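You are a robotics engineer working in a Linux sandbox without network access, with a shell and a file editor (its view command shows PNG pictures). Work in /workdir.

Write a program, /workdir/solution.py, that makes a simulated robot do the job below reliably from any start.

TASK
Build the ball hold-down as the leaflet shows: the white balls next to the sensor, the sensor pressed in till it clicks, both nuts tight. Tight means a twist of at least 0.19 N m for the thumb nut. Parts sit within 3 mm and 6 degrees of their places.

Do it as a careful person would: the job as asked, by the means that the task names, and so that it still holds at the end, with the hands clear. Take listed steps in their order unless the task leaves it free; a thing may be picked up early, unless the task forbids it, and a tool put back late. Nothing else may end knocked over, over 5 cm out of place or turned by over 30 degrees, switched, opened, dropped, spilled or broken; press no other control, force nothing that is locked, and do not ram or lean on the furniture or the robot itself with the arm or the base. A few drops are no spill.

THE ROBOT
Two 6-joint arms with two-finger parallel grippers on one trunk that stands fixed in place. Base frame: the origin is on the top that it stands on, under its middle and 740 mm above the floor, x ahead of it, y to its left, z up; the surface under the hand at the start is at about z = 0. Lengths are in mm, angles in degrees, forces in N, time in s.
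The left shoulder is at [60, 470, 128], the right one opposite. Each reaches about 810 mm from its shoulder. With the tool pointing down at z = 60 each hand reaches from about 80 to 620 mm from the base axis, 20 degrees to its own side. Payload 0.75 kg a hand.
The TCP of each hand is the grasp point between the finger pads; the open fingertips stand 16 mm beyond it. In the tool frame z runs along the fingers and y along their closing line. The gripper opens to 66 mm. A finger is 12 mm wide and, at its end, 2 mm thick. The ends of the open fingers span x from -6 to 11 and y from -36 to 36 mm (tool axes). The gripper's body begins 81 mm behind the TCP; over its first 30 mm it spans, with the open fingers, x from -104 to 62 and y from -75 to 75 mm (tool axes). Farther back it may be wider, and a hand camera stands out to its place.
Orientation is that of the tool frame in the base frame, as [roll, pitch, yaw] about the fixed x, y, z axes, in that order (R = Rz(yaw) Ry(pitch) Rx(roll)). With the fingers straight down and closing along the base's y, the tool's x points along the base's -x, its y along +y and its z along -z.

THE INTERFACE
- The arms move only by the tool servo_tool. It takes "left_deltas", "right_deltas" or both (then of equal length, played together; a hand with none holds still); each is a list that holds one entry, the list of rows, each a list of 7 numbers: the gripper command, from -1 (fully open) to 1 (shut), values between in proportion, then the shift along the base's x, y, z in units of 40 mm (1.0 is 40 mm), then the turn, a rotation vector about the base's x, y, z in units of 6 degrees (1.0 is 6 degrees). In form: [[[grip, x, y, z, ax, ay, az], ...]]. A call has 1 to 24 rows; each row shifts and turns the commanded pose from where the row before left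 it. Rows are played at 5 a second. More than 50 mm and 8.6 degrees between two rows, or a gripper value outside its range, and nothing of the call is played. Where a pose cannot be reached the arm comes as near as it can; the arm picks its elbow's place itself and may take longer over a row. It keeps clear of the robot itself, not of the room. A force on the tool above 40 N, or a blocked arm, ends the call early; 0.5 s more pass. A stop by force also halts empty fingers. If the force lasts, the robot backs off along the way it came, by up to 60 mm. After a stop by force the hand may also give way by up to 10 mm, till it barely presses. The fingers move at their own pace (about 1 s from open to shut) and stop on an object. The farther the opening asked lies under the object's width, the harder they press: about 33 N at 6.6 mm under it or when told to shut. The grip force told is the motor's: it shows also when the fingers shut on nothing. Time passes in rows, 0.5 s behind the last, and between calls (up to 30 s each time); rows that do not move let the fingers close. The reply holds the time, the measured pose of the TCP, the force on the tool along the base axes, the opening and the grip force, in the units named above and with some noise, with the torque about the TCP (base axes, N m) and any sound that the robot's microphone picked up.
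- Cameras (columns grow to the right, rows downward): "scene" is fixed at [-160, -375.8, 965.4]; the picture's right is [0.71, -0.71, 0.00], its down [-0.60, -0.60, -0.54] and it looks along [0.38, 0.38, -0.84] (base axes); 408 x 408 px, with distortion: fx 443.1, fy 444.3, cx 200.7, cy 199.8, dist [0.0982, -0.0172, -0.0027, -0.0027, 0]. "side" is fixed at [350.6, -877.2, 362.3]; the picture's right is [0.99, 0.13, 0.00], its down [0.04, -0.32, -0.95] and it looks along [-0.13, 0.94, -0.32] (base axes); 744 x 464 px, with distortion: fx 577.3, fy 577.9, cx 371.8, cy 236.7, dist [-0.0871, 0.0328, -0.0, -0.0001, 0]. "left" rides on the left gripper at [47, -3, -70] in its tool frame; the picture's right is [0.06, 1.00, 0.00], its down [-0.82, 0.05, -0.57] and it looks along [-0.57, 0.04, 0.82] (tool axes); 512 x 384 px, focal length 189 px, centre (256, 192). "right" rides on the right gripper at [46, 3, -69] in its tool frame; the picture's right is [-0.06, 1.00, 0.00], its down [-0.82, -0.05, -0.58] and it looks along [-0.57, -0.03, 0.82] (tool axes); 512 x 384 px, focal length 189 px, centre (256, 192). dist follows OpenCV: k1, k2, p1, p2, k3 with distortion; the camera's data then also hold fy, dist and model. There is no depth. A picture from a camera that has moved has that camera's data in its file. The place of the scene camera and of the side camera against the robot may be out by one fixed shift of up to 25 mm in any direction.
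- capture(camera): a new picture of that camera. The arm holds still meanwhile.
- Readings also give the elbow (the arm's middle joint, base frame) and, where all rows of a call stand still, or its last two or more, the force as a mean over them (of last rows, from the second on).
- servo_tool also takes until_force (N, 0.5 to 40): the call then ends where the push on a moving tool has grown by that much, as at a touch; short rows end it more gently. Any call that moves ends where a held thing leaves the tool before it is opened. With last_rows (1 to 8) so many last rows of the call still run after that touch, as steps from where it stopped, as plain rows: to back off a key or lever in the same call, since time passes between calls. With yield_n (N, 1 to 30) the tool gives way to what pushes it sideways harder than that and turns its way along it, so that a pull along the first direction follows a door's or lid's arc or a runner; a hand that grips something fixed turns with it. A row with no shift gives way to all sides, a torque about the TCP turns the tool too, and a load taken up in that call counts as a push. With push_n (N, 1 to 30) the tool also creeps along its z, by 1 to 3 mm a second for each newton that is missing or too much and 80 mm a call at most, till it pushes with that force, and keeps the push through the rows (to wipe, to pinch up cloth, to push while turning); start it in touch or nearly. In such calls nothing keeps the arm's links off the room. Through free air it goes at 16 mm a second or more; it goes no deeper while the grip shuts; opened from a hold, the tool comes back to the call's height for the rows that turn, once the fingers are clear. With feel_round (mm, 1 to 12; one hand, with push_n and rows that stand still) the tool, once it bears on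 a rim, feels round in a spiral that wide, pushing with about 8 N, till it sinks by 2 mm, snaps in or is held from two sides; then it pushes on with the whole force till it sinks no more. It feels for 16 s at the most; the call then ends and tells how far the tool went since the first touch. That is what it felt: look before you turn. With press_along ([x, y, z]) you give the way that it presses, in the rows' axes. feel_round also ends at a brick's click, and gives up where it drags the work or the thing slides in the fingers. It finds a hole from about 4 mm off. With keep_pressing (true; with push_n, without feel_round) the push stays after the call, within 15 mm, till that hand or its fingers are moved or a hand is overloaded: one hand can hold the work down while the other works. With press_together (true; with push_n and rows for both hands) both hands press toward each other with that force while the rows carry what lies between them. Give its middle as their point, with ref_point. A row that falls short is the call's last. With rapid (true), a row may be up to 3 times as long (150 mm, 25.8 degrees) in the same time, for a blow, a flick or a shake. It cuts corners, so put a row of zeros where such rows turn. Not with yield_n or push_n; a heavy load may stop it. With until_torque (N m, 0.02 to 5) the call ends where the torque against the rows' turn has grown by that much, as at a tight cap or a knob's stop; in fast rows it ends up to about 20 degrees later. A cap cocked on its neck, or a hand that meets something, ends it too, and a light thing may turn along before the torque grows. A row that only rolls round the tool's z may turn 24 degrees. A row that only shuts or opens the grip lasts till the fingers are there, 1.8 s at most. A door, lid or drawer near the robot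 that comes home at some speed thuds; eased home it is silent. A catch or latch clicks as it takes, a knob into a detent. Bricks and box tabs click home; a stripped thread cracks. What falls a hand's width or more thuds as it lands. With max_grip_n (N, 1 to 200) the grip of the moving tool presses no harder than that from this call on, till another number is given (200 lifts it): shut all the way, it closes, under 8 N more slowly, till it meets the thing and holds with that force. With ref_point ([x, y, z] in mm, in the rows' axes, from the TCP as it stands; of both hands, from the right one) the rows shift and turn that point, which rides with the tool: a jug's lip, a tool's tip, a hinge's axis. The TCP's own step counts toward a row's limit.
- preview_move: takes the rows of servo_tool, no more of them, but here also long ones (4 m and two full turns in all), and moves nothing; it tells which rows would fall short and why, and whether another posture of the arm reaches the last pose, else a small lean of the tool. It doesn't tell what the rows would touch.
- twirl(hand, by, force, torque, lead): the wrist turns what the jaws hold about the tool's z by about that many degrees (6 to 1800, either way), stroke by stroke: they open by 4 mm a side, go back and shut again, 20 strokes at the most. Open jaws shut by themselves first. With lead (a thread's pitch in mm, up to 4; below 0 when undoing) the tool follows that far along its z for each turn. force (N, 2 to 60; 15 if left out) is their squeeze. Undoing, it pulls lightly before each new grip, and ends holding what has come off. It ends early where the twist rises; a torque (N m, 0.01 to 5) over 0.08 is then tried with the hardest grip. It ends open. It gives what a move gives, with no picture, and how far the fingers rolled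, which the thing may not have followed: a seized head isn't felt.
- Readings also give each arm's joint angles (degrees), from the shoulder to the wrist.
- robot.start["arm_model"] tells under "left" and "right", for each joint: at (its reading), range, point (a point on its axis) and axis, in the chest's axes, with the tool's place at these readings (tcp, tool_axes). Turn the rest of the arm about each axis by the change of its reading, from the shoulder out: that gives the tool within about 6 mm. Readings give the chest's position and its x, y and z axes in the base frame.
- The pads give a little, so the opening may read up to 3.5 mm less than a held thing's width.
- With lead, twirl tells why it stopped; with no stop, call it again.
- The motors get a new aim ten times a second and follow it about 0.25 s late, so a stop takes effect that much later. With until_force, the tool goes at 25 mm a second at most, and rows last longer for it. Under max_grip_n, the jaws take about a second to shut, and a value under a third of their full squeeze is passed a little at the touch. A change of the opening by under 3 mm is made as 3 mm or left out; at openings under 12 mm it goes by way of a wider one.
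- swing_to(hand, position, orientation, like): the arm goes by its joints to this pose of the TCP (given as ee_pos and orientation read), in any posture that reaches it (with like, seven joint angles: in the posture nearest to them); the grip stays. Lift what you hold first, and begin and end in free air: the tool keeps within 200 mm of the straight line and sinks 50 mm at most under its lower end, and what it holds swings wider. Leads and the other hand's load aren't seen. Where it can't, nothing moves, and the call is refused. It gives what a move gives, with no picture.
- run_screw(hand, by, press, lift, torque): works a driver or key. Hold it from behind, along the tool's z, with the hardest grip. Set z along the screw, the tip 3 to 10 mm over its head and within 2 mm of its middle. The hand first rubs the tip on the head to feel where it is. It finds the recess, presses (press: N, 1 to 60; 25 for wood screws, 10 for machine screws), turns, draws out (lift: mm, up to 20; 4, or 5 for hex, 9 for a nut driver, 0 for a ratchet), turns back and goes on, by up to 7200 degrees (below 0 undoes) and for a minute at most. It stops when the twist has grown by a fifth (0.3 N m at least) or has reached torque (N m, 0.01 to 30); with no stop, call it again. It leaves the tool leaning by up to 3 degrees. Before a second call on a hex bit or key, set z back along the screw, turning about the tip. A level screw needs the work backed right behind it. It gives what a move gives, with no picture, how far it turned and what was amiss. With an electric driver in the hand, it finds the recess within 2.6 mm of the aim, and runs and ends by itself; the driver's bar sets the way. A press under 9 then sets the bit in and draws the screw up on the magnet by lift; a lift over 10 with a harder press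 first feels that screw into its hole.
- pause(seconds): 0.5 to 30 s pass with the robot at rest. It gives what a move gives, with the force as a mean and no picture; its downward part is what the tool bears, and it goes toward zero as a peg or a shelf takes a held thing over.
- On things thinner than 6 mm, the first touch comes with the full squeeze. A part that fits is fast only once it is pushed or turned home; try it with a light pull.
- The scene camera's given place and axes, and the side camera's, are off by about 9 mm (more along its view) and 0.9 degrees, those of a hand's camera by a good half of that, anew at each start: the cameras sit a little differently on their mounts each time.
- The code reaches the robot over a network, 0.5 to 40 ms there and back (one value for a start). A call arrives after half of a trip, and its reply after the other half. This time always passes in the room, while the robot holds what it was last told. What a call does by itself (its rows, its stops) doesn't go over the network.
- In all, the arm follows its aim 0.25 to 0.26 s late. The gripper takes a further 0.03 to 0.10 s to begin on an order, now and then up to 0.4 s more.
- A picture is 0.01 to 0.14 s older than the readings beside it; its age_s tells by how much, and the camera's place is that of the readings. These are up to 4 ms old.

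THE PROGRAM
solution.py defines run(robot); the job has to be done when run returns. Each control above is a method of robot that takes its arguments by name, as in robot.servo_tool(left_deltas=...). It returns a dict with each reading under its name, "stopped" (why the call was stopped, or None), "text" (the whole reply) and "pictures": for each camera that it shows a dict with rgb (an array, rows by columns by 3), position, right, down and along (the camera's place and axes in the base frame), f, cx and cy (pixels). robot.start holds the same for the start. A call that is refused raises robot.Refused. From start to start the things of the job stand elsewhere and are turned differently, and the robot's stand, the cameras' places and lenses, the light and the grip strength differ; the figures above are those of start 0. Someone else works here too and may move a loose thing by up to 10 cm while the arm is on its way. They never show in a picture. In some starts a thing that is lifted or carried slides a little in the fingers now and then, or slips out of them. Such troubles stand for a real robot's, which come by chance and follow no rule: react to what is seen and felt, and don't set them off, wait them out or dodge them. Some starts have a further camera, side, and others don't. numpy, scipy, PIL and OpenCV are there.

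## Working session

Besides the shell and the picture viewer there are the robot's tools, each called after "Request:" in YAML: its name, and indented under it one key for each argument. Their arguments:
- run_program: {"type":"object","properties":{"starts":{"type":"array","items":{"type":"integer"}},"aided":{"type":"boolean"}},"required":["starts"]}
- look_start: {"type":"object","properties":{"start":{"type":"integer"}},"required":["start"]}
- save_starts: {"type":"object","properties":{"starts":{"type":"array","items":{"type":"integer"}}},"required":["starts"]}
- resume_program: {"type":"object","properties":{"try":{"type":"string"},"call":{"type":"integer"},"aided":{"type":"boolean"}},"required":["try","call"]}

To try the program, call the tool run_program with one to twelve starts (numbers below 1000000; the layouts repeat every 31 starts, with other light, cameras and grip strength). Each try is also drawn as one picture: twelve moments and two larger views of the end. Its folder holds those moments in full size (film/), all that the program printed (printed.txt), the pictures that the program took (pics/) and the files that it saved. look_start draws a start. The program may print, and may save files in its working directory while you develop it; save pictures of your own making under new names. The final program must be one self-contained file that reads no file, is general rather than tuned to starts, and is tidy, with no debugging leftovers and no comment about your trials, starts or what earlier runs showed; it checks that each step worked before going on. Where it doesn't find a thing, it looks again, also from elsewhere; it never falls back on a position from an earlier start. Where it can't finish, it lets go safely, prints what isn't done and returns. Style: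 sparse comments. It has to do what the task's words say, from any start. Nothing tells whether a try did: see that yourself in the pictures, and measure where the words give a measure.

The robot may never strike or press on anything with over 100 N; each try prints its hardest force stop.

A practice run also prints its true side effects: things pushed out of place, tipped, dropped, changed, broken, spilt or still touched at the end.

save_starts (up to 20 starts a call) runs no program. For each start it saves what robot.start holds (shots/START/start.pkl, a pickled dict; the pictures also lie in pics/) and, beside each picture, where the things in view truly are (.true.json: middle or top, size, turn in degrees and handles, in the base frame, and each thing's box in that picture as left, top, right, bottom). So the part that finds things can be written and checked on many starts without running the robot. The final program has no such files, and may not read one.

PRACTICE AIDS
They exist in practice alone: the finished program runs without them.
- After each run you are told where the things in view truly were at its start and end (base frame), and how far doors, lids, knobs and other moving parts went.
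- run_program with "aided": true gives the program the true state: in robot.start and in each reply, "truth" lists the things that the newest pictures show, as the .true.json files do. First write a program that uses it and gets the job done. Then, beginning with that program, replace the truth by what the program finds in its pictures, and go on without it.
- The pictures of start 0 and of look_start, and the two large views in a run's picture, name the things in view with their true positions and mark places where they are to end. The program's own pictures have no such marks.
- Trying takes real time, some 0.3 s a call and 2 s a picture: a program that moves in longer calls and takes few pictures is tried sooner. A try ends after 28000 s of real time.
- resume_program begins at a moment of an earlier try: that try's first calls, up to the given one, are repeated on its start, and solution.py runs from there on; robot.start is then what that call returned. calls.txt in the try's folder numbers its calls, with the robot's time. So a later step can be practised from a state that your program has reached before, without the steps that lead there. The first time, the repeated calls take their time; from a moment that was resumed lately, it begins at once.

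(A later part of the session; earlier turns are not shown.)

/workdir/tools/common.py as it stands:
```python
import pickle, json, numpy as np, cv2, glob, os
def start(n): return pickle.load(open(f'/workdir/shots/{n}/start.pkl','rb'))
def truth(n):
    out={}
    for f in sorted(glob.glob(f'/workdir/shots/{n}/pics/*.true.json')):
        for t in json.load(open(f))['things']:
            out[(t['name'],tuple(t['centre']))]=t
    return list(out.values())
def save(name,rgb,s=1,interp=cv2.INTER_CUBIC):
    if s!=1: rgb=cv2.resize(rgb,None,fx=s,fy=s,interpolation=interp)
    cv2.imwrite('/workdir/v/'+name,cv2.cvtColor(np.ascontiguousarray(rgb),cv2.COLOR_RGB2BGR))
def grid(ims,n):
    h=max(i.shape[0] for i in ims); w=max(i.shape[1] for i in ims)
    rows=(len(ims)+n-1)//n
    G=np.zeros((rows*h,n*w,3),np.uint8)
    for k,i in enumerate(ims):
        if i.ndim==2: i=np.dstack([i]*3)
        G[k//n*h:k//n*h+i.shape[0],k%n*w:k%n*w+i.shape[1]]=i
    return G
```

View /workdir/v/scenes0.png

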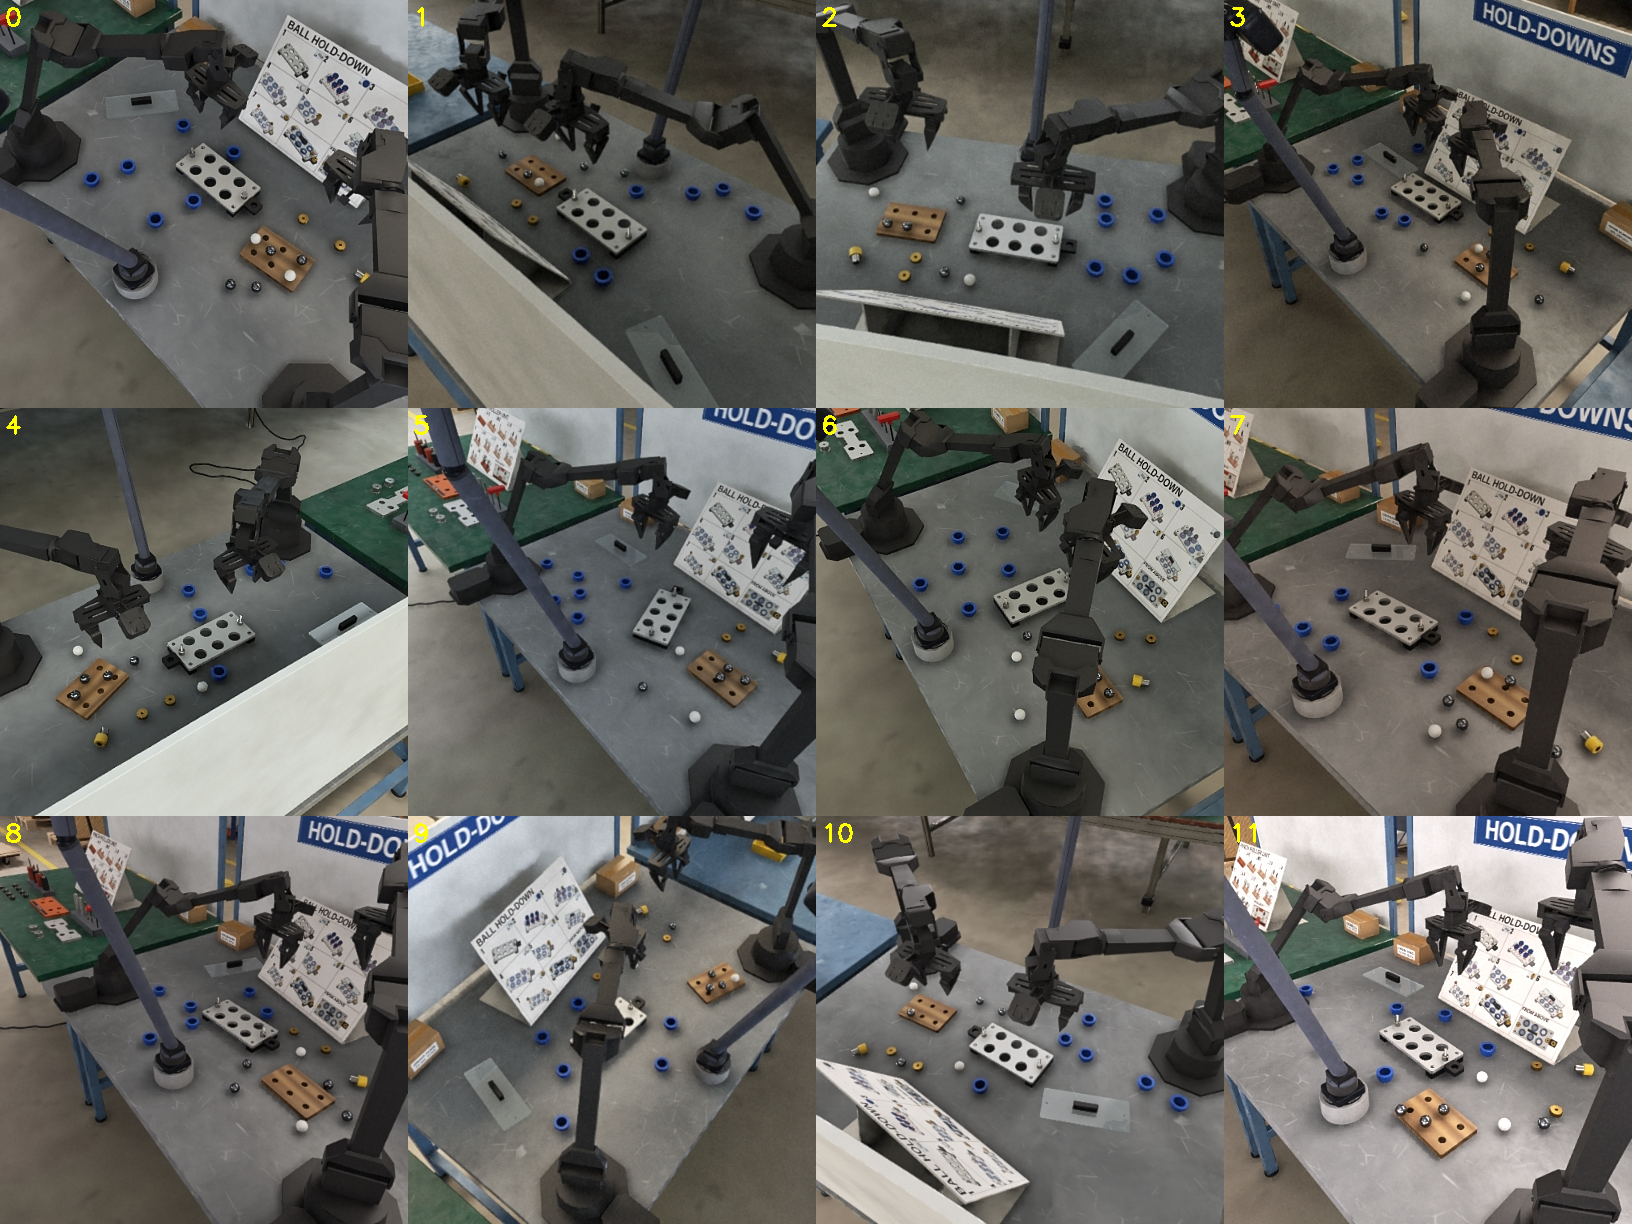

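View /workdir/v/scenes1.png

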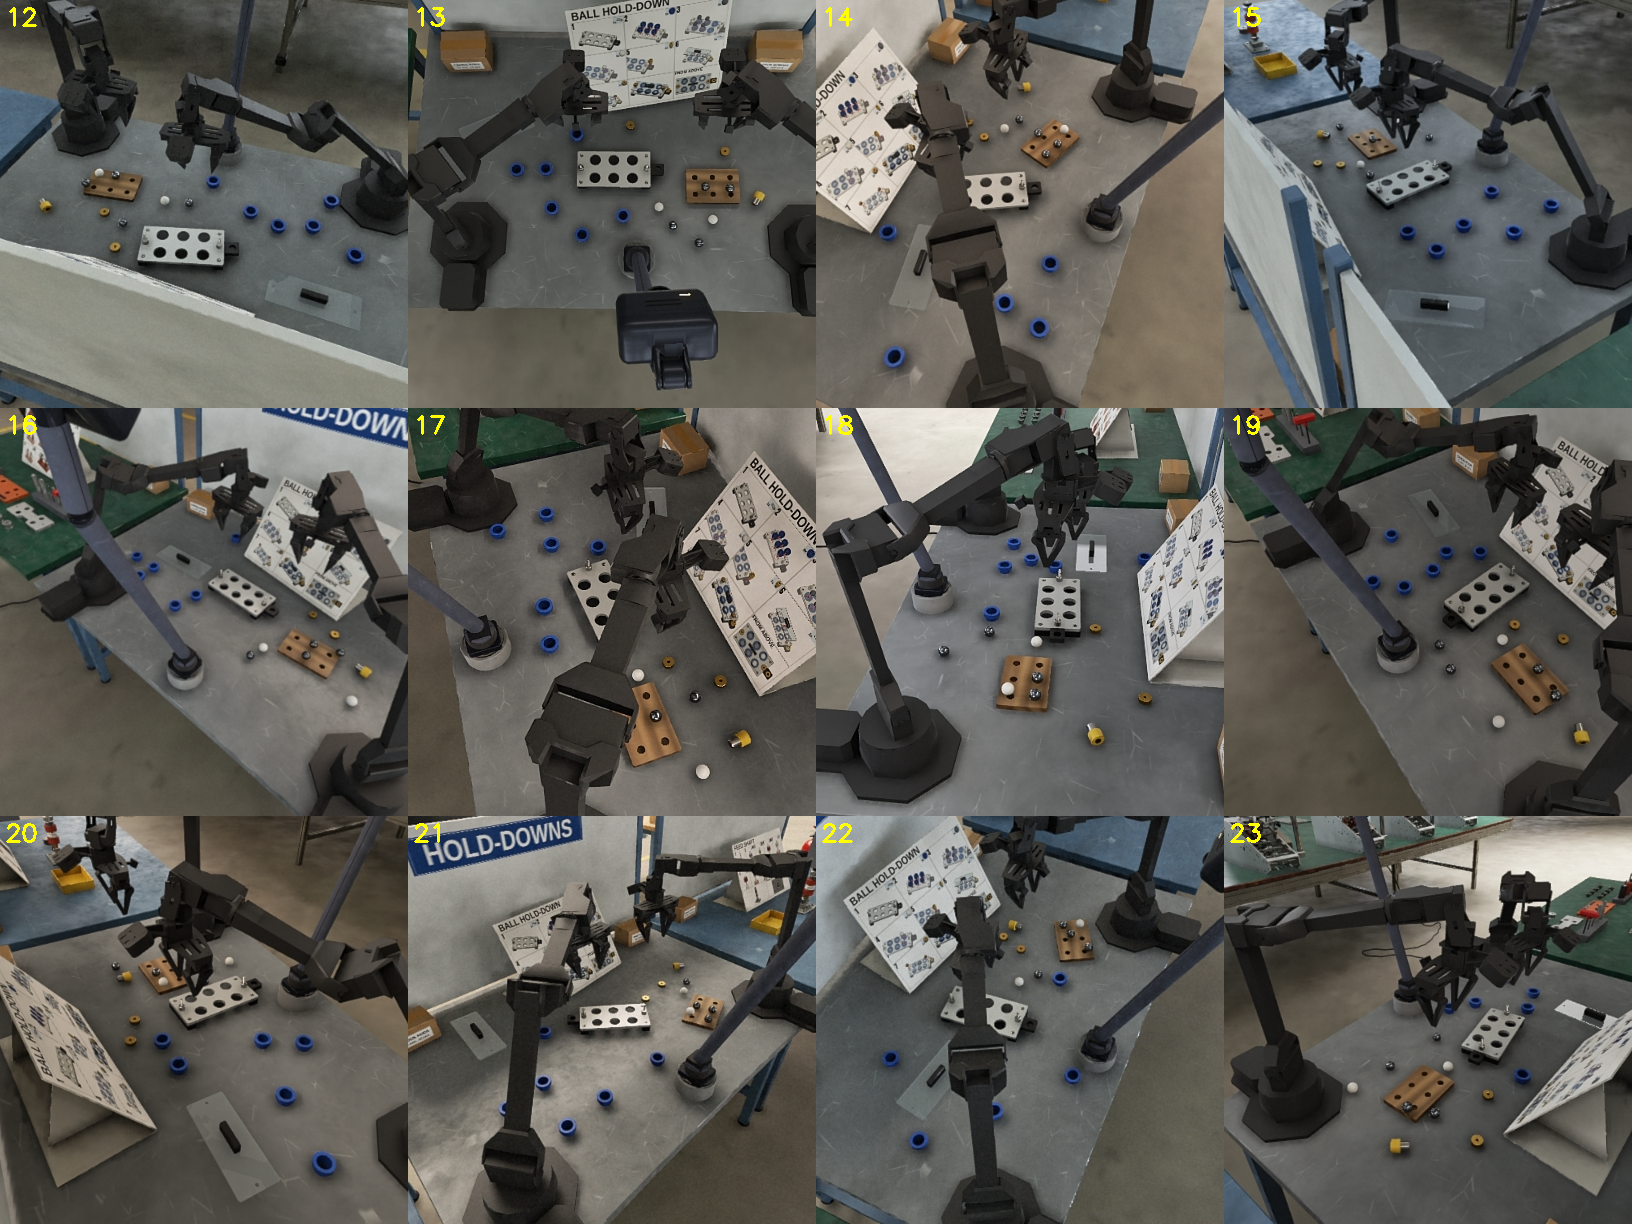

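```bash
cd /workdir; python3 -c "
import sys; sys.path.insert(0,'tools')
from common import *
ims=[]
for n in range(6):
    im=start(n)['pictures']['side']['rgb'].copy(); cv2.putText(im,str(n),(5,25),0,0.8,(255,255,0),2); ims.append(im)
save('sides.png',grid(ims,2))
for n in range(31):
    d=start(n)
    for c in ['scene','side','left','right']:
        p=d['pictures'][c]
        print(n,c,p['rgb'].shape,p['position'],p['along'],p['f'],p['cx'],p['cy'],p.get('dist'),p.get('model')) if c in('scene','side') or n<6 else None
"
```

```text
0 scene (408, 408, 3) [-160.  -375.8  965.4] [ 0.3786  0.3784 -0.8447] 443.1 200.7 199.8 [ 0.0982 -0.0172 -0.0027 -0.0027  0.    ] radial
0 side (464, 744, 3) [ 350.6 -877.2  362.3] [-0.1268  0.9396 -0.3181] 577.3 371.8 236.7 [-0.0871  0.0328 -0.     -0.0001  0.    ] radial
0 left (384, 512, 3) [292.2  89.5 289. ] [ 0.5633  0.0457 -0.8249] 189.1 256.0 192.0 None None
0 right (384, 512, 3) [ 311.5 -270.4  290.4] [ 0.5619 -0.041  -0.8261] 189.1 256.0 192.0 None None
1 scene (408, 408, 3) [800.1 584.6 775.7] [-0.5391 -0.5094 -0.6707] 440.2 200.7 199.8 [ 0.0982 -0.0172 -0.0027 -0.0027  0.    ] radial
1 side (464, 744, 3) [-273.1 -742.9  513.3] [ 0.5008  0.7532 -0.4265] 577.3 371.8 236.7 [-0.0871  0.0328 -0.     -0.0001  0.    ] radial
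1 left (384, 512, 3) [241.4  10.7 288.5] [ 0.566   0.0477 -0.823 ] 189.1 256.0 192.0 None None
1 right (384, 512, 3) [ 294.  -237.8  291.9] [ 0.5617 -0.0405 -0.8264] 189.1 256.0 192.0 None None
2 scene (408, 408, 3) [908.5 125.  852.9] [-0.6554 -0.1384 -0.7425] 431.3 200.7 199.8 [ 0.0982 -0.0172 -0.0027 -0.0027  0.    ] radial
2 side (464, 744, 3) [-324.2  678.4  506.1] [ 0.5941 -0.6874 -0.4178] 559.2 371.8 236.7 [-0.0871  0.0328 -0.     -0.0001  0.    ] radial
2 left (384, 512, 3) [296.1  76.9 289.7] [ 0.5625  0.0455 -0.8256] 189.1 256.0 192.0 None None
2 right (384, 512, 3) [ 235.  -211.5  370.2] [ 0.563  -0.0431 -0.8253] 189.1 256.0 192.0 None None
3 scene (408, 408, 3) [-446.  -765.8  980.2] [ 0.5013  0.5619 -0.658 ] 472.9 200.7 199.8 [ 0.0982 -0.0172 -0.0027 -0.0027  0.    ] radial
3 side (464, 744, 3) [-1231.2  1485.2   742. ] [ 0.671  -0.6916 -0.2673] 577.3 371.8 236.7 [-0.0871  0.0328 -0.     -0.0001  0.    ] radial
3 left (384, 512, 3) [298.3  72.4 289.6] [ 0.5632  0.0439 -0.8252] 189.1 256.0 192.0 None None
3 right (384, 512, 3) [ 272.8 -144.8  291.6] [ 0.5631 -0.0437 -0.8252] 189.1 256.0 192.0 None None
4 scene (408, 408, 3) [1010.4 -555.3  996. ] [-0.5861  0.4044 -0.7021] 501.9 200.7 199.8 [ 0.0982 -0.0172 -0.0027 -0.0027  0.    ] radial
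4 side (464, 744, 3) [-138.6  159.4 1068.6] [ 0.3879 -0.1543 -0.9087] 577.3 371.8 236.7 [-0.0871  0.0328 -0.     -0.0001  0.    ] radial
4 left (384, 512, 3) [298.9  66.1 289. ] [ 0.5642  0.0465 -0.8244] 189.1 256.0 192.0 None None
4 right (384, 512, 3) [ 284.1 -250.6  291.6] [ 0.5632 -0.0401 -0.8254] 189.1 256.0 192.0 None None
5 scene (408, 408, 3) [-309.2 -512.3  753.6] [ 0.4758  0.5499 -0.6865] 354.4 200.7 199.8 [ 0.0982 -0.0172 -0.0027 -0.0027  0.    ] radial
5 side (464, 744, 3) [394.8 955.6 360.7] [-0.2448 -0.9221 -0.2997] 541.9 371.8 236.7 [-0.0871  0.0328 -0.     -0.0001  0.    ] radial
5 left (384, 512, 3) [294.9  84.3 290.4] [ 0.564   0.0463 -0.8245] 189.1 256.0 192.0 None None
5 right (384, 512, 3) [ 265.9 -275.8  402.1] [ 0.5636 -0.0429 -0.8249] 189.1 256.0 192.0 None None
6 scene (408, 408, 3) [-201.1 -828.  1136.1] [ 0.3247  0.5585 -0.7633] 545.2 200.7 199.8 [ 0.0982 -0.0172 -0.0027 -0.0027  0.    ] radial
6 side (464, 744, 3) [-222.8 1256.1  663.2] [ 0.3685 -0.8506 -0.375 ] 577.3 371.8 236.7 [-0.0871  0.0328 -0.     -0.0001  0.    ] radial
7 scene (408, 408, 3) [-344.1 -667.5  755.5] [ 0.5656  0.5624 -0.6032] 478.9 200.7 199.8 [ 0.0982 -0.0172 -0.0027 -0.0027  0.    ] radial
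7 side (464, 744, 3) [  223.7 -1351.2   547.6] [-0.0394  0.9358 -0.3503] 577.3 371.8 236.7 [-0.0871  0.0328 -0.     -0.0001  0.    ] radial
8 scene (408, 408, 3) [-367.5 -627.   706.6] [ 0.4671  0.6597 -0.5886] 395.2 200.7 199.8 [ 0.0982 -0.0172 -0.0027 -0.0027  0.    ] radial
8 side (464, 744, 3) [ 463.  -856.   559.1] [-0.3121  0.8214 -0.4774] 577.3 371.8 236.7 [-0.0871  0.0328 -0.     -0.0001  0.    ] radial
9 scene (408, 408, 3) [-223.1  747.4 1241. ] [ 0.3697 -0.4798 -0.7957] 525.0 200.7 199.8 [ 0.0982 -0.0172 -0.0027 -0.0027  0.    ] radial
9 side (464, 744, 3) [397.  987.7 338.7] [-0.1608 -0.9507 -0.2651] 567.6 371.8 236.7 [-0.0871  0.0328 -0.     -0.0001  0.    ] radial
10 scene (408, 408, 3) [811.2 382.8 810.8] [-0.5934 -0.3488 -0.7254] 368.1 200.7 199.8 [ 0.0982 -0.0172 -0.0027 -0.0027  0.    ] radial
10 side (464, 744, 3) [-15.5 855.4 511. ] [ 0.2738 -0.829  -0.4876] 490.6 371.8 236.7 [-0.0871  0.0328 -0.     -0.0001  0.    ] radial
11 scene (408, 408, 3) [-314.6 -564.7  635.8] [ 0.5812  0.6012 -0.5485] 400.2 200.7 199.8 [ 0.0982 -0.0172 -0.0027 -0.0027  0.    ] radial
11 side (464, 744, 3) [ 471.9 -787.5  337.4] [-0.3611  0.8893 -0.2806] 530.3 371.8 236.7 [-0.0871  0.0328 -0.     -0.0001  0.    ] radial
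12 scene (408, 408, 3) [885.8 220.4 800.9] [-0.643  -0.216  -0.7348] 376.4 200.7 199.8 [ 0.0982 -0.0172 -0.0027 -0.0027  0.    ] radial
12 side (464, 744, 3) [-42.5 892.  424.7] [ 0.3252 -0.8809 -0.3439] 577.3 371.8 236.7 [-0.0871  0.0328 -0.     -0.0001  0.    ] radial
13 scene (408, 408, 3) [ -73.7   36.7 1122.9] [ 0.2343  0.0025 -0.9722] 396.2 200.7 199.8 [ 0.0982 -0.0172 -0.0027 -0.0027  0.    ] radial
13 side (464, 744, 3) [ 194.  -873.   350.8] [-0.0351  0.9659 -0.2565] 577.3 371.8 236.7 [-0.0871  0.0328 -0.     -0.0001  0.    ] radial
14 scene (408, 408, 3) [-26.6 554.5 930.3] [ 0.2167 -0.5    -0.8385] 412.9 200.7 199.8 [ 0.0982 -0.0172 -0.0027 -0.0027  0.    ] radial
14 side (464, 744, 3) [  417.1 -1179.9   367. ] [-0.1801  0.9578 -0.2239] 577.3 371.8 236.7 [-0.0871  0.0328 -0.     -0.0001  0.    ] radial
15 scene (408, 408, 3) [ 861.7 1044.4  863.4] [-0.4255 -0.6781 -0.5993] 532.0 200.7 199.8 [ 0.0982 -0.0172 -0.0027 -0.0027  0.    ] radial
15 side (464, 744, 3) [ 76.1 996.5 492.8] [ 0.3077 -0.8722 -0.3803] 577.3 371.8 236.7 [-0.0871  0.0328 -0.     -0.0001  0.    ] radial
16 scene (408, 408, 3) [-306.8 -353.7  779.9] [ 0.5071  0.4493 -0.7355] 323.1 200.7 199.8 [ 0.0982 -0.0172 -0.0027 -0.0027  0.    ] radial
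16 side (464, 744, 3) [-174.1  678.2 1207.2] [ 0.2963 -0.4573 -0.8385] 546.0 371.8 236.7 [-0.0871  0.0328 -0.     -0.0001  0.    ] radial
17 scene (408, 408, 3) [ 102.7 -577.4  886.2] [ 0.1822  0.5335 -0.8259] 464.0 200.7 199.8 [ 0.0982 -0.0172 -0.0027 -0.0027  0.    ] radial
17 side (464, 744, 3) [ 342.7 -916.8  358.2] [-0.1075  0.9537 -0.2808] 577.3 371.8 236.7 [-0.0871  0.0328 -0.     -0.0001  0.    ] radial
18 scene (408, 408, 3) [  374.  -1090.8   791.3] [-0.1016  0.8056 -0.5837] 545.2 200.7 199.8 [ 0.0982 -0.0172 -0.0027 -0.0027  0.    ] radial
18 side (464, 744, 3) [  -9.5   10.7 1045.6] [ 0.2274 -0.0295 -0.9733] 477.3 371.8 236.7 [-0.0871  0.0328 -0.     -0.0001  0.    ] radial
19 scene (408, 408, 3) [-265.3 -500.3  877.8] [ 0.3492  0.5153 -0.7826] 420.0 200.7 199.8 [ 0.0982 -0.0172 -0.0027 -0.0027  0.    ] radial
19 side (464, 744, 3) [-543.6 -616.3  373.6] [ 0.6843  0.6875 -0.2431] 577.3 371.8 236.7 [-0.0871  0.0328 -0.     -0.0001  0.    ] radial
20 scene (408, 408, 3) [621.2 602.6 669.9] [-0.3546 -0.6443 -0.6776] 394.4 200.7 199.8 [ 0.0982 -0.0172 -0.0027 -0.0027  0.    ] radial
20 side (464, 744, 3) [  71.8 -846.5  341.8] [ 0.0912  0.9597 -0.2659] 542.5 371.8 236.7 [-0.0871  0.0328 -0.     -0.0001  0.    ] radial
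21 scene (408, 408, 3) [-298.2  583.5  724.7] [ 0.5638 -0.532  -0.6317] 352.9 200.7 199.8 [ 0.0982 -0.0172 -0.0027 -0.0027  0.    ] radial
21 side (464, 744, 3) [ 336.  -982.5  346.9] [-0.0102  0.9679 -0.2512] 577.3 371.8 236.7 [-0.0871  0.0328 -0.     -0.0001  0.    ] radial
22 scene (408, 408, 3) [ -98.1  655.3 1183.5] [ 0.2285 -0.4965 -0.8374] 518.0 200.7 199.8 [ 0.0982 -0.0172 -0.0027 -0.0027  0.    ] radial
22 side (464, 744, 3) [-186.4  772.6  335.1] [ 0.4745 -0.8399 -0.2633] 577.3 371.8 236.7 [-0.0871  0.0328 -0.     -0.0001  0.    ] radial
23 scene (408, 408, 3) [ 679.8 -747.4  644.2] [-0.5021  0.6427 -0.5787] 375.5 200.7 199.8 [ 0.0982 -0.0172 -0.0027 -0.0027  0.    ] radial
23 side (464, 744, 3) [ -370.7 -1140.4   515.3] [ 0.4843  0.8203 -0.3043] 577.3 371.8 236.7 [-0.0871  0.0328 -0.     -0.0001  0.    ] radial
24 scene (408, 408, 3) [-178.4  583.8  958.9] [ 0.4146 -0.4531 -0.7892] 367.7 200.7 199.8 [ 0.0982 -0.0172 -0.0027 -0.0027  0.    ] radial
24 side (464, 744, 3) [  621.7 -1121.    524.9] [-0.3383  0.8818 -0.3286] 577.3 371.8 236.7 [-0.0871  0.0328 -0.     -0.0001  0.    ] radial
25 scene (408, 408, 3) [-206.3 -565.3 1197.7] [ 0.342   0.4306 -0.8352] 521.4 200.7 199.8 [ 0.0982 -0.0172 -0.0027 -0.0027  0.    ] radial
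25 side (464, 744, 3) [ 381.7 1240.8  689.9] [-0.046  -0.8795 -0.4737] 577.3 371.8 236.7 [-0.0871  0.0328 -0.     -0.0001  0.    ] radial
26 scene (408, 408, 3) [ 923.9  578.  1127.9] [-0.4767 -0.419  -0.7728] 503.4 200.7 199.8 [ 0.0982 -0.0172 -0.0027 -0.0027  0.    ] radial
26 side (464, 744, 3) [ -193.5 -1149.8   590.7] [ 0.3788  0.8366 -0.3957] 577.3 371.8 236.7 [-0.0871  0.0328 -0.     -0.0001  0.    ] radial
27 scene (408, 408, 3) [ 849.2 -330.4  800.3] [-0.5911  0.3634 -0.7201] 305.0 200.7 199.8 [ 0.0982 -0.0172 -0.0027 -0.0027  0.    ] radial
27 side (464, 744, 3) [-335.4 -663.1  421.3] [ 0.6236  0.719  -0.3069] 577.3 371.8 236.7 [-0.0871  0.0328 -0.     -0.0001  0.    ] radial
28 scene (408, 408, 3) [-202.3  809.6 1174.5] [ 0.3484 -0.5058 -0.7891] 503.4 200.7 199.8 [ 0.0982 -0.0172 -0.0027 -0.0027  0.    ] radial
28 side (464, 744, 3) [-399.9 -547.2  517.4] [ 0.6121  0.6588 -0.4375] 577.3 371.8 236.7 [-0.0871  0.0328 -0.     -0.0001  0.    ] radial
29 scene (408, 408, 3) [-167.8  679.5 1140.8] [ 0.2931 -0.5151 -0.8055] 533.1 200.7 199.8 [ 0.0982 -0.0172 -0.0027 -0.0027  0.    ] radial
29 side (464, 744, 3) [498.1 856.2 351.5] [-0.2404 -0.9152 -0.3234] 577.3 371.8 236.7 [-0.0871  0.0328 -0.     -0.0001  0.    ] radial
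30 scene (408, 408, 3) [ 356.6 -944.8  425.1] [-0.2001  0.9076 -0.3692] 363.6 200.7 199.8 [ 0.0982 -0.0172 -0.0027 -0.0027  0.    ] radial
30 side (464, 744, 3) [  -3.    33.7 1150.1] [ 0.2296 -0.0582 -0.9715] 540.6 371.8 236.7 [-0.0871  0.0328 -0.     -0.0001  0.    ] radial
```

View /workdir/v/sides.png

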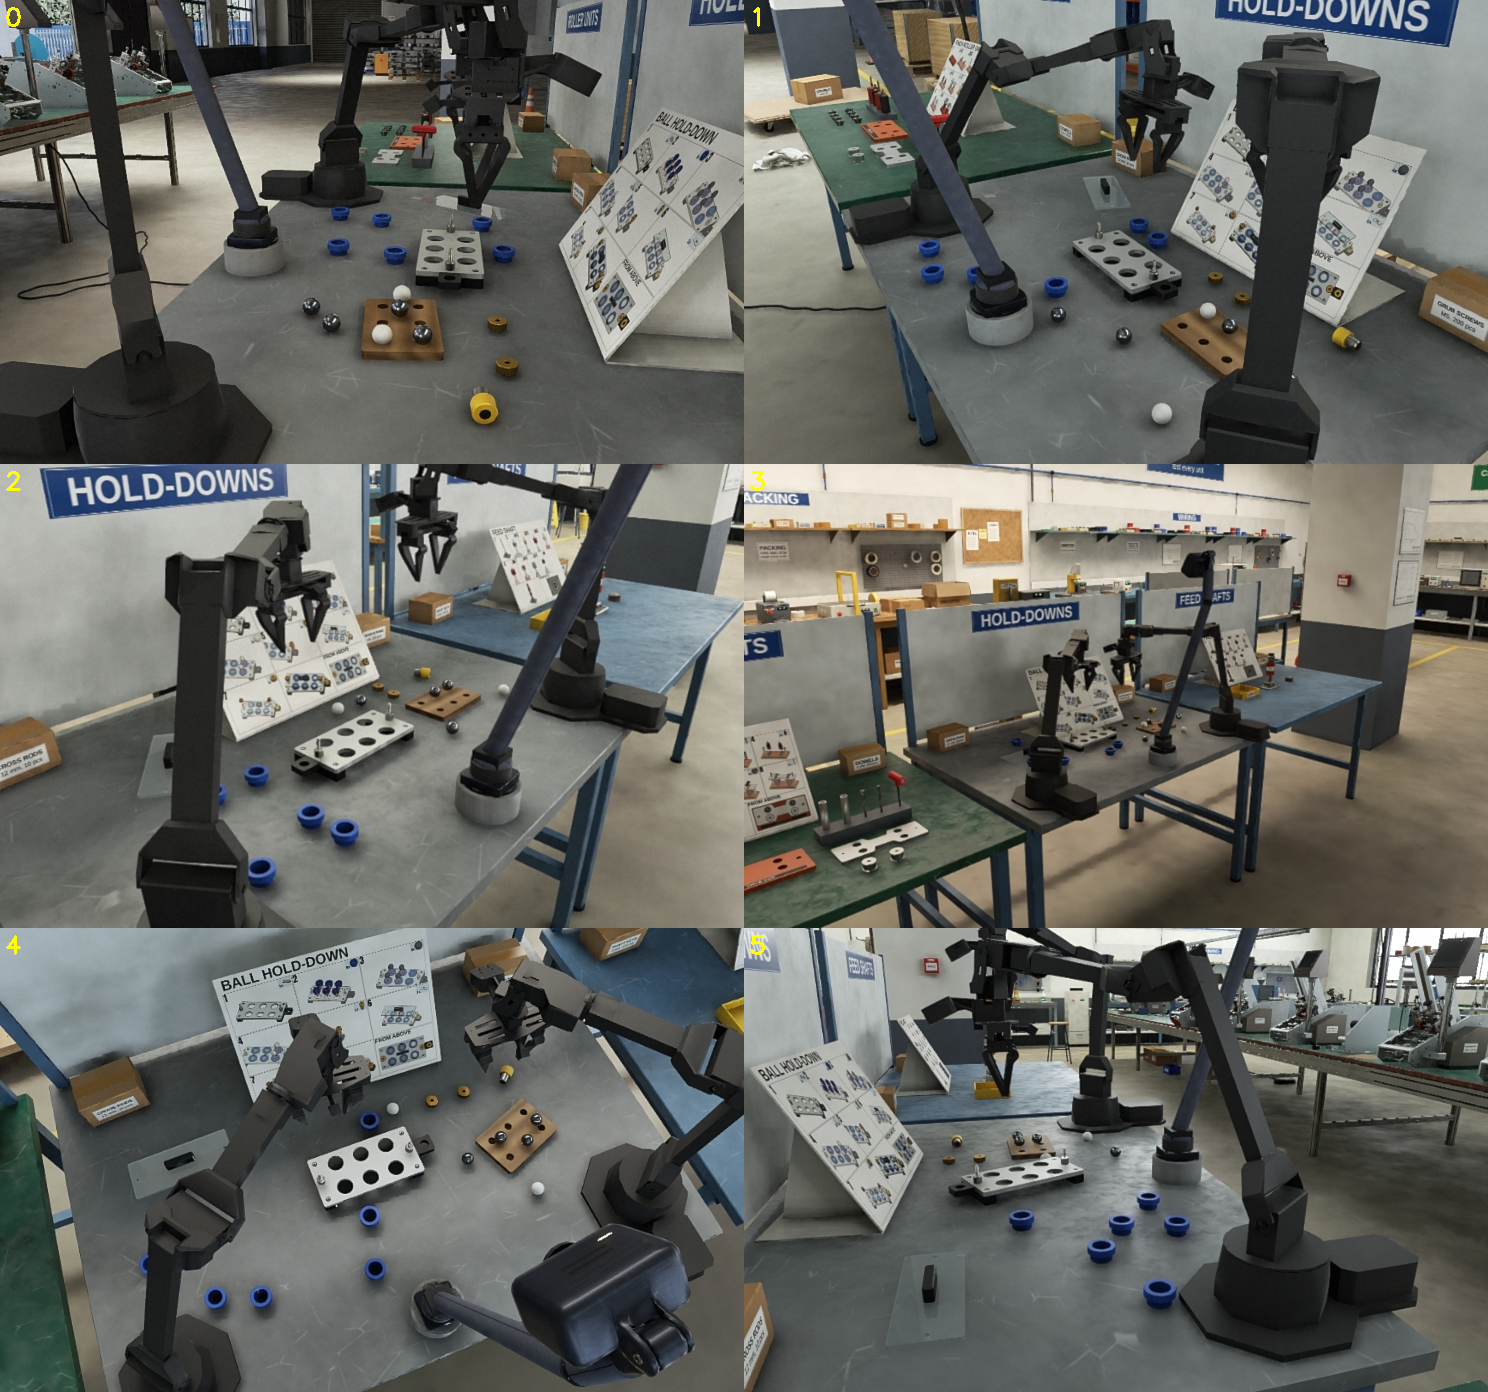

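```bash
cd /workdir; cat > solution.py <<'EOF'
import numpy as np, time, pickle
from scipy.spatial.transform import Rotation as Rot

def run(robot):
    last=[robot.start]
    print(list(robot.start.keys()))
    print(robot.start.get('truth'))
    print([m for m in dir(robot) if not m.startswith('_')])
    def pose(h):
        r=last[0]
        return np.array(r[h+'_ee_pos']), Rot.from_euler('xyz',r[h+'_orientation'],degrees=True)
    def move(h,p,R,g=-1):
        p0,R0=pose(h)
        d=np.array(p)-p0; w=np.degrees((R*R0.inv()).as_rotvec())
        n=int(max(1,np.ceil(np.linalg.norm(d)/25),np.ceil(np.linalg.norm(w)/6)))
        rows=[[g,*(d/n/40),*(w/n/6)]]*n
        t=time.time()
        r=robot.servo_tool(**{h+'_deltas':[[list(map(float,x)) for x in rows]]})
        last[0]=r
        print('move',p,n,'->',r[h+'_ee_pos'],r[h+'_orientation'],r['clock'],r['stopped'],list(r['pictures']),round(time.time()-t,2))
        return r
    down=Rot.from_euler('xyz',[180,0,180],degrees=True)
    def tilt(a): return Rot.from_euler('y',-a,degrees=True)*down
    r=move('left',[340,100,260],down)
    print(r['text']); print(r.keys())
    for i in range(3):
        r=robot.servo_tool(left_deltas=[[[-1,0,0,0,0,0,0]]]); last[0]=r; print('zero',r['left_ee_pos'],r['left_orientation'],r['clock'])
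    for p,a in [([420,60,230],30),([470,70,220],35),([470,-20,220],35),([470,-100,220],35),([430,-100,140],35),([430,-20,140],35),([430,70,140],35)]:
        move('left',p,tilt(a))
        t=time.time()
        r=robot.capture(camera='left'); print(round(time.time()-t,2),r['clock'],r.keys())
    print(r['text'])
    print(r.get('truth'))
    move('left',[340,100,260],down)
EOF
```

```text
(no output)
```

Request:
run_program:
  starts: [0]
  aided: true

```text
start 0: the program crashed; ended at 5 s after 6 calls; force stops 0; side effects: none; picture: runs/003_start0/film.png
truly, at the start (base frame, mm): ball carrier middle [332.0, 40.0, 31.0], turned -90.0 degrees; ball cup middle [237.0, 53.0, 11.0], turned -2.0 degrees; ball cup middle [425.0, 87.0, 11.0], turned -97.0 degrees; ball cup middle [131.0, 79.0, 11.0], turned -92.0 degrees; ball cup middle [95.0, 288.0, 11.0], turned -65.0 degrees; ball cup middle [395.0, 256.0, 11.0], turned 5.0 degrees; ball cup middle [189.0, 254.0, 11.0], turned -124.0 degrees; steel ball middle [266.0, -180.0, 25.0], turned -56.0 degrees; steel ball middle [140.0, -167.0, 13.0], turned -153.0 degrees; steel ball middle [300.0, -245.0, 22.0], turned -84.0 degrees; steel ball middle [178.0, -213.0, 13.0], turned 92.0 degrees; nylon ball middle [265.0, -134.0, 25.0], turned -29.0 degrees; nylon ball middle [251.0, -251.0, 22.0], turned -84.0 degrees; ball cover middle [373.0, 412.0, 14.0], turned -35.0 degrees; thumb nut middle [397.0, -177.0, 7.0], turned -144.0 degrees; thumb nut middle [401.0, -284.0, 7.0], turned 128.0 degrees
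truly, at the end (base frame, mm): ball carrier middle [332.0, 40.0, 31.0], turned -90.0 degrees; ball cup middle [237.0, 53.0, 11.0], turned -2.0 degrees; ball cup middle [425.0, 87.0, 11.0], turned -97.0 degrees; ball cup middle [131.0, 79.0, 11.0], turned -92.0 degrees; ball cup middle [95.0, 288.0, 11.0], turned -65.0 degrees; ball cup middle [395.0, 256.0, 11.0], turned 5.0 degrees; ball cup middle [189.0, 254.0, 11.0], turned -124.0 degrees; steel ball middle [266.0, -180.0, 25.0], turned -56.0 degrees; steel ball middle [140.0, -167.0, 13.0], turned -153.0 degrees; steel ball middle [300.0, -245.0, 22.0], turned -84.0 degrees; steel ball middle [178.0, -213.0, 13.0], turned 92.0 degrees; nylon ball middle [265.0, -134.0, 25.0], turned -29.0 degrees; nylon ball middle [251.0, -251.0, 22.0], turned -84.0 degrees; ball cover middle [373.0, 412.0, 14.0], turned -35.0 degrees; thumb nut middle [397.0, -177.0, 7.0], turned -144.0 degrees; thumb nut middle [401.0, -284.0, 7.0], turned 128.0 degrees
, 25.0], 'yaw': -84.0, 'tilt': 0, 'foot_top_z': [9.0, 34.0]}, {'name': 'ball cover', 'centre': [373.0, 412.0, 14.0], 'size': [212.0, 84.0, 27.0], 'yaw': -35.0, 'tilt': 0, 'foot_top_z': [0.0, 27.0]}, {'name': 'thumb nut', 'centre': [397.0, -177.0, 7.0], 'size': [26.0, 26.0, 14.0], 'yaw': -144.0, 'tilt': 0, 'foot_top_z': [0.0, 14.0]}, {'name': 'thumb nut', 'centre': [401.0, -284.0, 7.0], 'size': [26.0, 26.0, 14.0], 'yaw': 128.0, 'tilt': 0, 'foot_top_z': [0.0, 14.0]}]
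['Refused', 'start']
move [340, 100, 260] 2 -> [337.9, 97.4, 261.1] [180.0, -0.1, 179.7] 1.0 None [] 0.86
clock: 1.0
left_ee_pos: [337.9, 97.4, 261.1]
left_orientation: [180.0, -0.1, 179.7]
left_wrist_force: [-1.7, 3.1, -1.3]
left_ft_torque: [-0.06, -0.01, 0.02]
left_gripper_width: 65.9
left_gripper_force: 0.1
left_joint angles: [53.2, 24.1, 0.0, 49.8, 0.1, 106.2, 52.9]
left_elbow: [165.9, 327.9, 378.1]
right_ee_pos: [355.5, -273.3, 221.1]
right_orientation: [-179.4, -1.1, -179.8]
right_wrist_force: [0.0, 0.0, -0.9]
right_ft_torque: [-0.02, -0.06, 0.0]
right_gripper_width: 65.9
right_gripper_force: 0.0
right_joint angles: [33.6, 0.0, 0.0, 91.4, 0.1, 89.9, 33.3]
right_elbow: [109.9, -437.0, 428.0]
left joints allow a turn about the tool's z of: [220.0, -120.0]
chest position: [-0.1, -0.1, 127.9]
chest axes: [[1.0, 0.0, 0.0], [0.0, 1.0, 0.0], [0.0, 0.0, 1.0]]
dict_keys(['stopped', 'text', 'clock', 'left_ee_pos', 'left_orientation', 'left_wrist_force', 'left_ft_torque', 'left_gripper_width', 'left_gripper_force', 'left_joint angles', 'left_elbow', 'right_ee_pos', 'right_orientation', 'right_wrist_force', 'right_ft_torque', 'right_gripper_width', 'right_gripper_force', 'right_joint angles', 'right_elbow', "left joints allow a turn about the tool's z of", 'chest position', 'chest axes', 'truth', 'pictures'])
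zero [338.2, 97.5, 261.2] [180.0, 0.0, 179.8] 1.8
zero [338.2, 97.4, 261.3] [180.0, 0.0, 179.8] 2.5
zero [338.3, 97.4, 261.3] [180.0, 0.0, 179.8] 3.2
move [420, 60, 230] 6 -> [421.7, 65.5, 232.7] [-179.4, 29.9, 179.8] 5.0 None [] 1.57
Traceback (most recent call last):
  File "solution.py", line 31, in run
    r=robot.capture(camera='left'); print(round(time.time()-t,2),r['clock'],r.keys())
                                                                 ~^^^^^^^^^
KeyError: 'clock'
```

```bash
cd /workdir; ls -R runs | head -40; cat runs/003_start0/calls.txt; head -c 600 runs/003_start0/printed.txt; sed -i "s/r=robot.capture(camera='left'); print(round(time.time()-t,2),r\['clock'\],r.keys())/r=robot.capture(camera='left'); print(round(time.time()-t,2),r.keys())/; s/    print(robot.start.get('truth'))//; s/    print(r.get('truth'))//" solution.py
cat >> solution.py <<'EOF'
    def raw(h,rows,**k):
        r=robot.servo_tool(**{h+'_deltas':[[list(map(float,x)) for x in rows]]},**k); last[0]=r
        print(rows[0],len(rows),'->',r[h+'_ee_pos'],r[h+'_orientation'],r[h+'_wrist_force'],r['clock'],r['stopped'])
    for ax in range(3):
        for s in [1]*8+[-1]*8:
            row=[-1,0,0,0,0,0,0]; row[1+ax]=s/40
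            raw('left',[row])
EOF
```

```text
runs:
003_start0

runs/003_start0:
calls.txt
film
film.png
pics
printed.txt
solution.py

runs/003_start0/film:
00_0s.png
01_0s.png
02_0s.png
03_5s.png
04_5s.png
05_5s.png
06_5s.png
07_5s.png
08_5s.png
09_5s.png
10_5s.png
11_5s.png

runs/003_start0/pics:
000_left.json
000_left.png
000_right.json
000_right.png
000_scene.json
000_scene.png
000_side.json
000_side.png
006_left.json
006_left.png
1 1.0 s servo_tool
2 1.8 s servo_tool
3 2.5 s servo_tool
4 3.2 s servo_tool
5 5.0 s servo_tool
6 5.0 s capture
['stopped', 'text', 'clock', 'left_ee_pos', 'left_orientation', 'left_wrist_force', 'left_ft_torque', 'left_gripper_width', 'left_gripper_force', 'left_joint angles', 'left_elbow', 'right_ee_pos', 'right_orientation', 'right_wrist_force', 'right_ft_torque', 'right_gripper_width', 'right_gripper_force', 'right_joint angles', 'right_elbow', 'chest position', 'chest axes', 'truth', 'pictures', 'arm_model']
[{'name': 'ball carrier', 'centre': [332.0, 40.0, 31.0], 'size': [251.0, 106.0, 61.0], 'yaw': -90.0, 'tilt': 0, 'foot_top_z': [0.0, 61.0]}, {'name': 'ball cup', 'centre': [237.0, 53.0, 11.0], '
```

Request:
run_program:
  starts: [0]

```text
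start 0: the program ran to its end; ended at 50 s after 67 calls; force stops 0; side effects: none; picture: runs/004_start0/film.png
truly, at the start (base frame, mm): ball carrier middle [332.0, 40.0, 31.0], turned -90.0 degrees; ball cup middle [237.0, 53.0, 11.0], turned -2.0 degrees; ball cup middle [425.0, 87.0, 11.0], turned -97.0 degrees; ball cup middle [131.0, 79.0, 11.0], turned -92.0 degrees; ball cup middle [95.0, 288.0, 11.0], turned -65.0 degrees; ball cup middle [395.0, 256.0, 11.0], turned 5.0 degrees; ball cup middle [189.0, 254.0, 11.0], turned -124.0 degrees; steel ball middle [266.0, -180.0, 25.0], turned -56.0 degrees; steel ball middle [140.0, -167.0, 13.0], turned -153.0 degrees; steel ball middle [300.0, -245.0, 22.0], turned -84.0 degrees; steel ball middle [178.0, -213.0, 13.0], turned 92.0 degrees; nylon ball middle [265.0, -134.0, 25.0], turned -29.0 degrees; nylon ball middle [251.0, -251.0, 22.0], turned -84.0 degrees; ball cover middle [373.0, 412.0, 14.0], turned -35.0 degrees; thumb nut middle [397.0, -177.0, 7.0], turned -144.0 degrees; thumb nut middle [401.0, -284.0, 7.0], turned 128.0 degrees
truly, at the end (base frame, mm): ball carrier middle [332.0, 40.0, 31.0], turned -90.0 degrees; ball cup middle [237.0, 53.0, 11.0], turned -2.0 degrees; ball cup middle [425.0, 87.0, 11.0], turned -97.0 degrees; ball cup middle [131.0, 79.0, 11.0], turned -92.0 degrees; ball cup middle [95.0, 288.0, 11.0], turned -65.0 degrees; ball cup middle [395.0, 256.0, 11.0], turned 5.0 degrees; ball cup middle [189.0, 254.0, 11.0], turned -124.0 degrees; steel ball middle [266.0, -180.0, 25.0], turned -56.0 degrees; steel ball middle [140.0, -167.0, 13.0], turned -153.0 degrees; steel ball middle [300.0, -245.0, 22.0], turned -84.0 degrees; steel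 ball middle [178.0, -213.0, 13.0], turned 92.0 degrees; nylon ball middle [265.0, -134.0, 25.0], turned -29.0 degrees; nylon ball middle [251.0, -251.0, 22.0], turned -84.0 degrees; ball cover middle [373.0, 412.0, 14.0], turned -35.0 degrees; thumb nut middle [397.0, -177.0, 7.0], turned -144.0 degrees; thumb nut middle [401.0, -284.0, 7.0], turned 128.0 degrees
e
[-1, 0, -0.025, 0, 0, 0, 0] 1 -> [340.9, 104.8, 263.9] [179.7, 0.1, -178.9] [2.7, -2.9, 2.8] 32.3 None
[-1, 0, -0.025, 0, 0, 0, 0] 1 -> [340.8, 105.0, 264.0] [179.7, 0.0, -178.9] [0.6, -0.5, -1.0] 33.0 None
[-1, 0, -0.025, 0, 0, 0, 0] 1 -> [340.8, 105.1, 264.1] [179.7, 0.0, -178.9] [0.4, -0.3, -1.1] 33.8 None
[-1, 0, -0.025, 0, 0, 0, 0] 1 -> [340.6, 105.2, 265.0] [179.7, 0.1, -178.9] [-0.9, 1.3, -2.2] 34.5 None
[-1, 0, -0.025, 0, 0, 0, 0] 1 -> [340.8, 105.1, 267.9] [-180.0, 0.2, -178.9] [-0.8, 2.0, -2.0] 35.3 None
[-1, 0, -0.025, 0, 0, 0, 0] 1 -> [340.7, 104.7, 271.6] [-179.7, 0.5, -178.9] [-2.3, 3.1, -2.1] 36.0 None
[-1, 0, -0.025, 0, 0, 0, 0] 1 -> [341.0, 104.3, 271.5] [-179.7, 0.5, -178.9] [-1.7, 3.7, -2.8] 36.8 None
[-1, 0, -0.025, 0, 0, 0, 0] 1 -> [341.7, 103.6, 271.3] [-179.7, 0.5, -178.9] [-2.5, 2.2, -1.6] 37.5 None
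[-1, 0, 0, 0.025, 0, 0, 0] 1 -> [341.2, 103.3, 271.5] [-179.7, 0.4, -178.8] [-2.0, 3.1, -2.0] 38.3 None
[-1, 0, 0, 0.025, 0, 0, 0] 1 -> [340.7, 103.5, 272.9] [-179.7, 0.4, -178.8] [-2.4, 3.2, -2.1] 39.0 None
[-1, 0, 0, 0.025, 0, 0, 0] 1 -> [340.9, 103.3, 273.0] [-179.8, 0.4, -178.8] [-2.3, 2.4, -1.6] 39.8 None
[-1, 0, 0, 0.025, 0, 0, 0] 1 -> [340.8, 103.5, 274.5] [-179.7, 0.4, -178.8] [-2.1, 3.0, -2.3] 40.5 None
[-1, 0, 0, 0.025, 0, 0, 0] 1 -> [341.2, 103.1, 276.0] [-179.7, 0.5, -178.8] [-2.9, 2.8, -1.9] 41.3 None
[-1, 0, 0, 0.025, 0, 0, 0] 1 -> [340.9, 103.2, 277.5] [-179.7, 0.4, -178.8] [-2.2, 3.7, -2.2] 42.0 None
[-1, 0, 0, 0.025, 0, 0, 0] 1 -> [340.6, 103.1, 279.2] [-179.7, 0.4, -178.8] [-2.7, 3.0, -2.3] 42.8 None
[-1, 0, 0, 0.025, 0, 0, 0] 1 -> [341.0, 102.8, 279.6] [-179.7, 0.5, -178.8] [-2.4, 4.3, -1.6] 43.5 None
[-1, 0, 0, -0.025, 0, 0, 0] 1 -> [341.5, 102.0, 279.7] [-179.5, 0.6, -178.8] [-0.3, -0.4, 0.9] 44.3 None
[-1, 0, 0, -0.025, 0, 0, 0] 1 -> [341.9, 101.3, 278.2] [-179.5, 0.6, -178.8] [1.8, -1.2, 1.4] 45.0 None
[-1, 0, 0, -0.025, 0, 0, 0] 1 -> [342.1, 101.1, 276.1] [-179.7, 0.5, -178.8] [1.7, -1.5, 2.4] 45.8 None
[-1, 0, 0, -0.025, 0, 0, 0] 1 -> [342.5, 100.9, 274.2] [-179.7, 0.5, -178.8] [0.8, -2.0, 2.5] 46.5 None
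[-1, 0, 0, -0.025, 0, 0, 0] 1 -> [342.4, 100.9, 274.1] [-179.7, 0.4, -178.8] [0.5, -1.6, 1.9] 47.3 None
[-1, 0, 0, -0.025, 0, 0, 0] 1 -> [342.6, 100.4, 271.7] [-179.8, 0.4, -178.8] [1.5, -2.3, 1.4] 48.0 None
[-1, 0, 0, -0.025, 0, 0, 0] 1 -> [342.5, 100.3, 269.0] [180.0, 0.2, -178.8] [2.2, -3.2, 1.4] 48.8 None
[-1, 0, 0, -0.025, 0, 0, 0] 1 -> [342.7, 100.2, 266.3] [179.8, 0.1, -178.8] [1.8, -2.6, 1.4] 49.5 None
```

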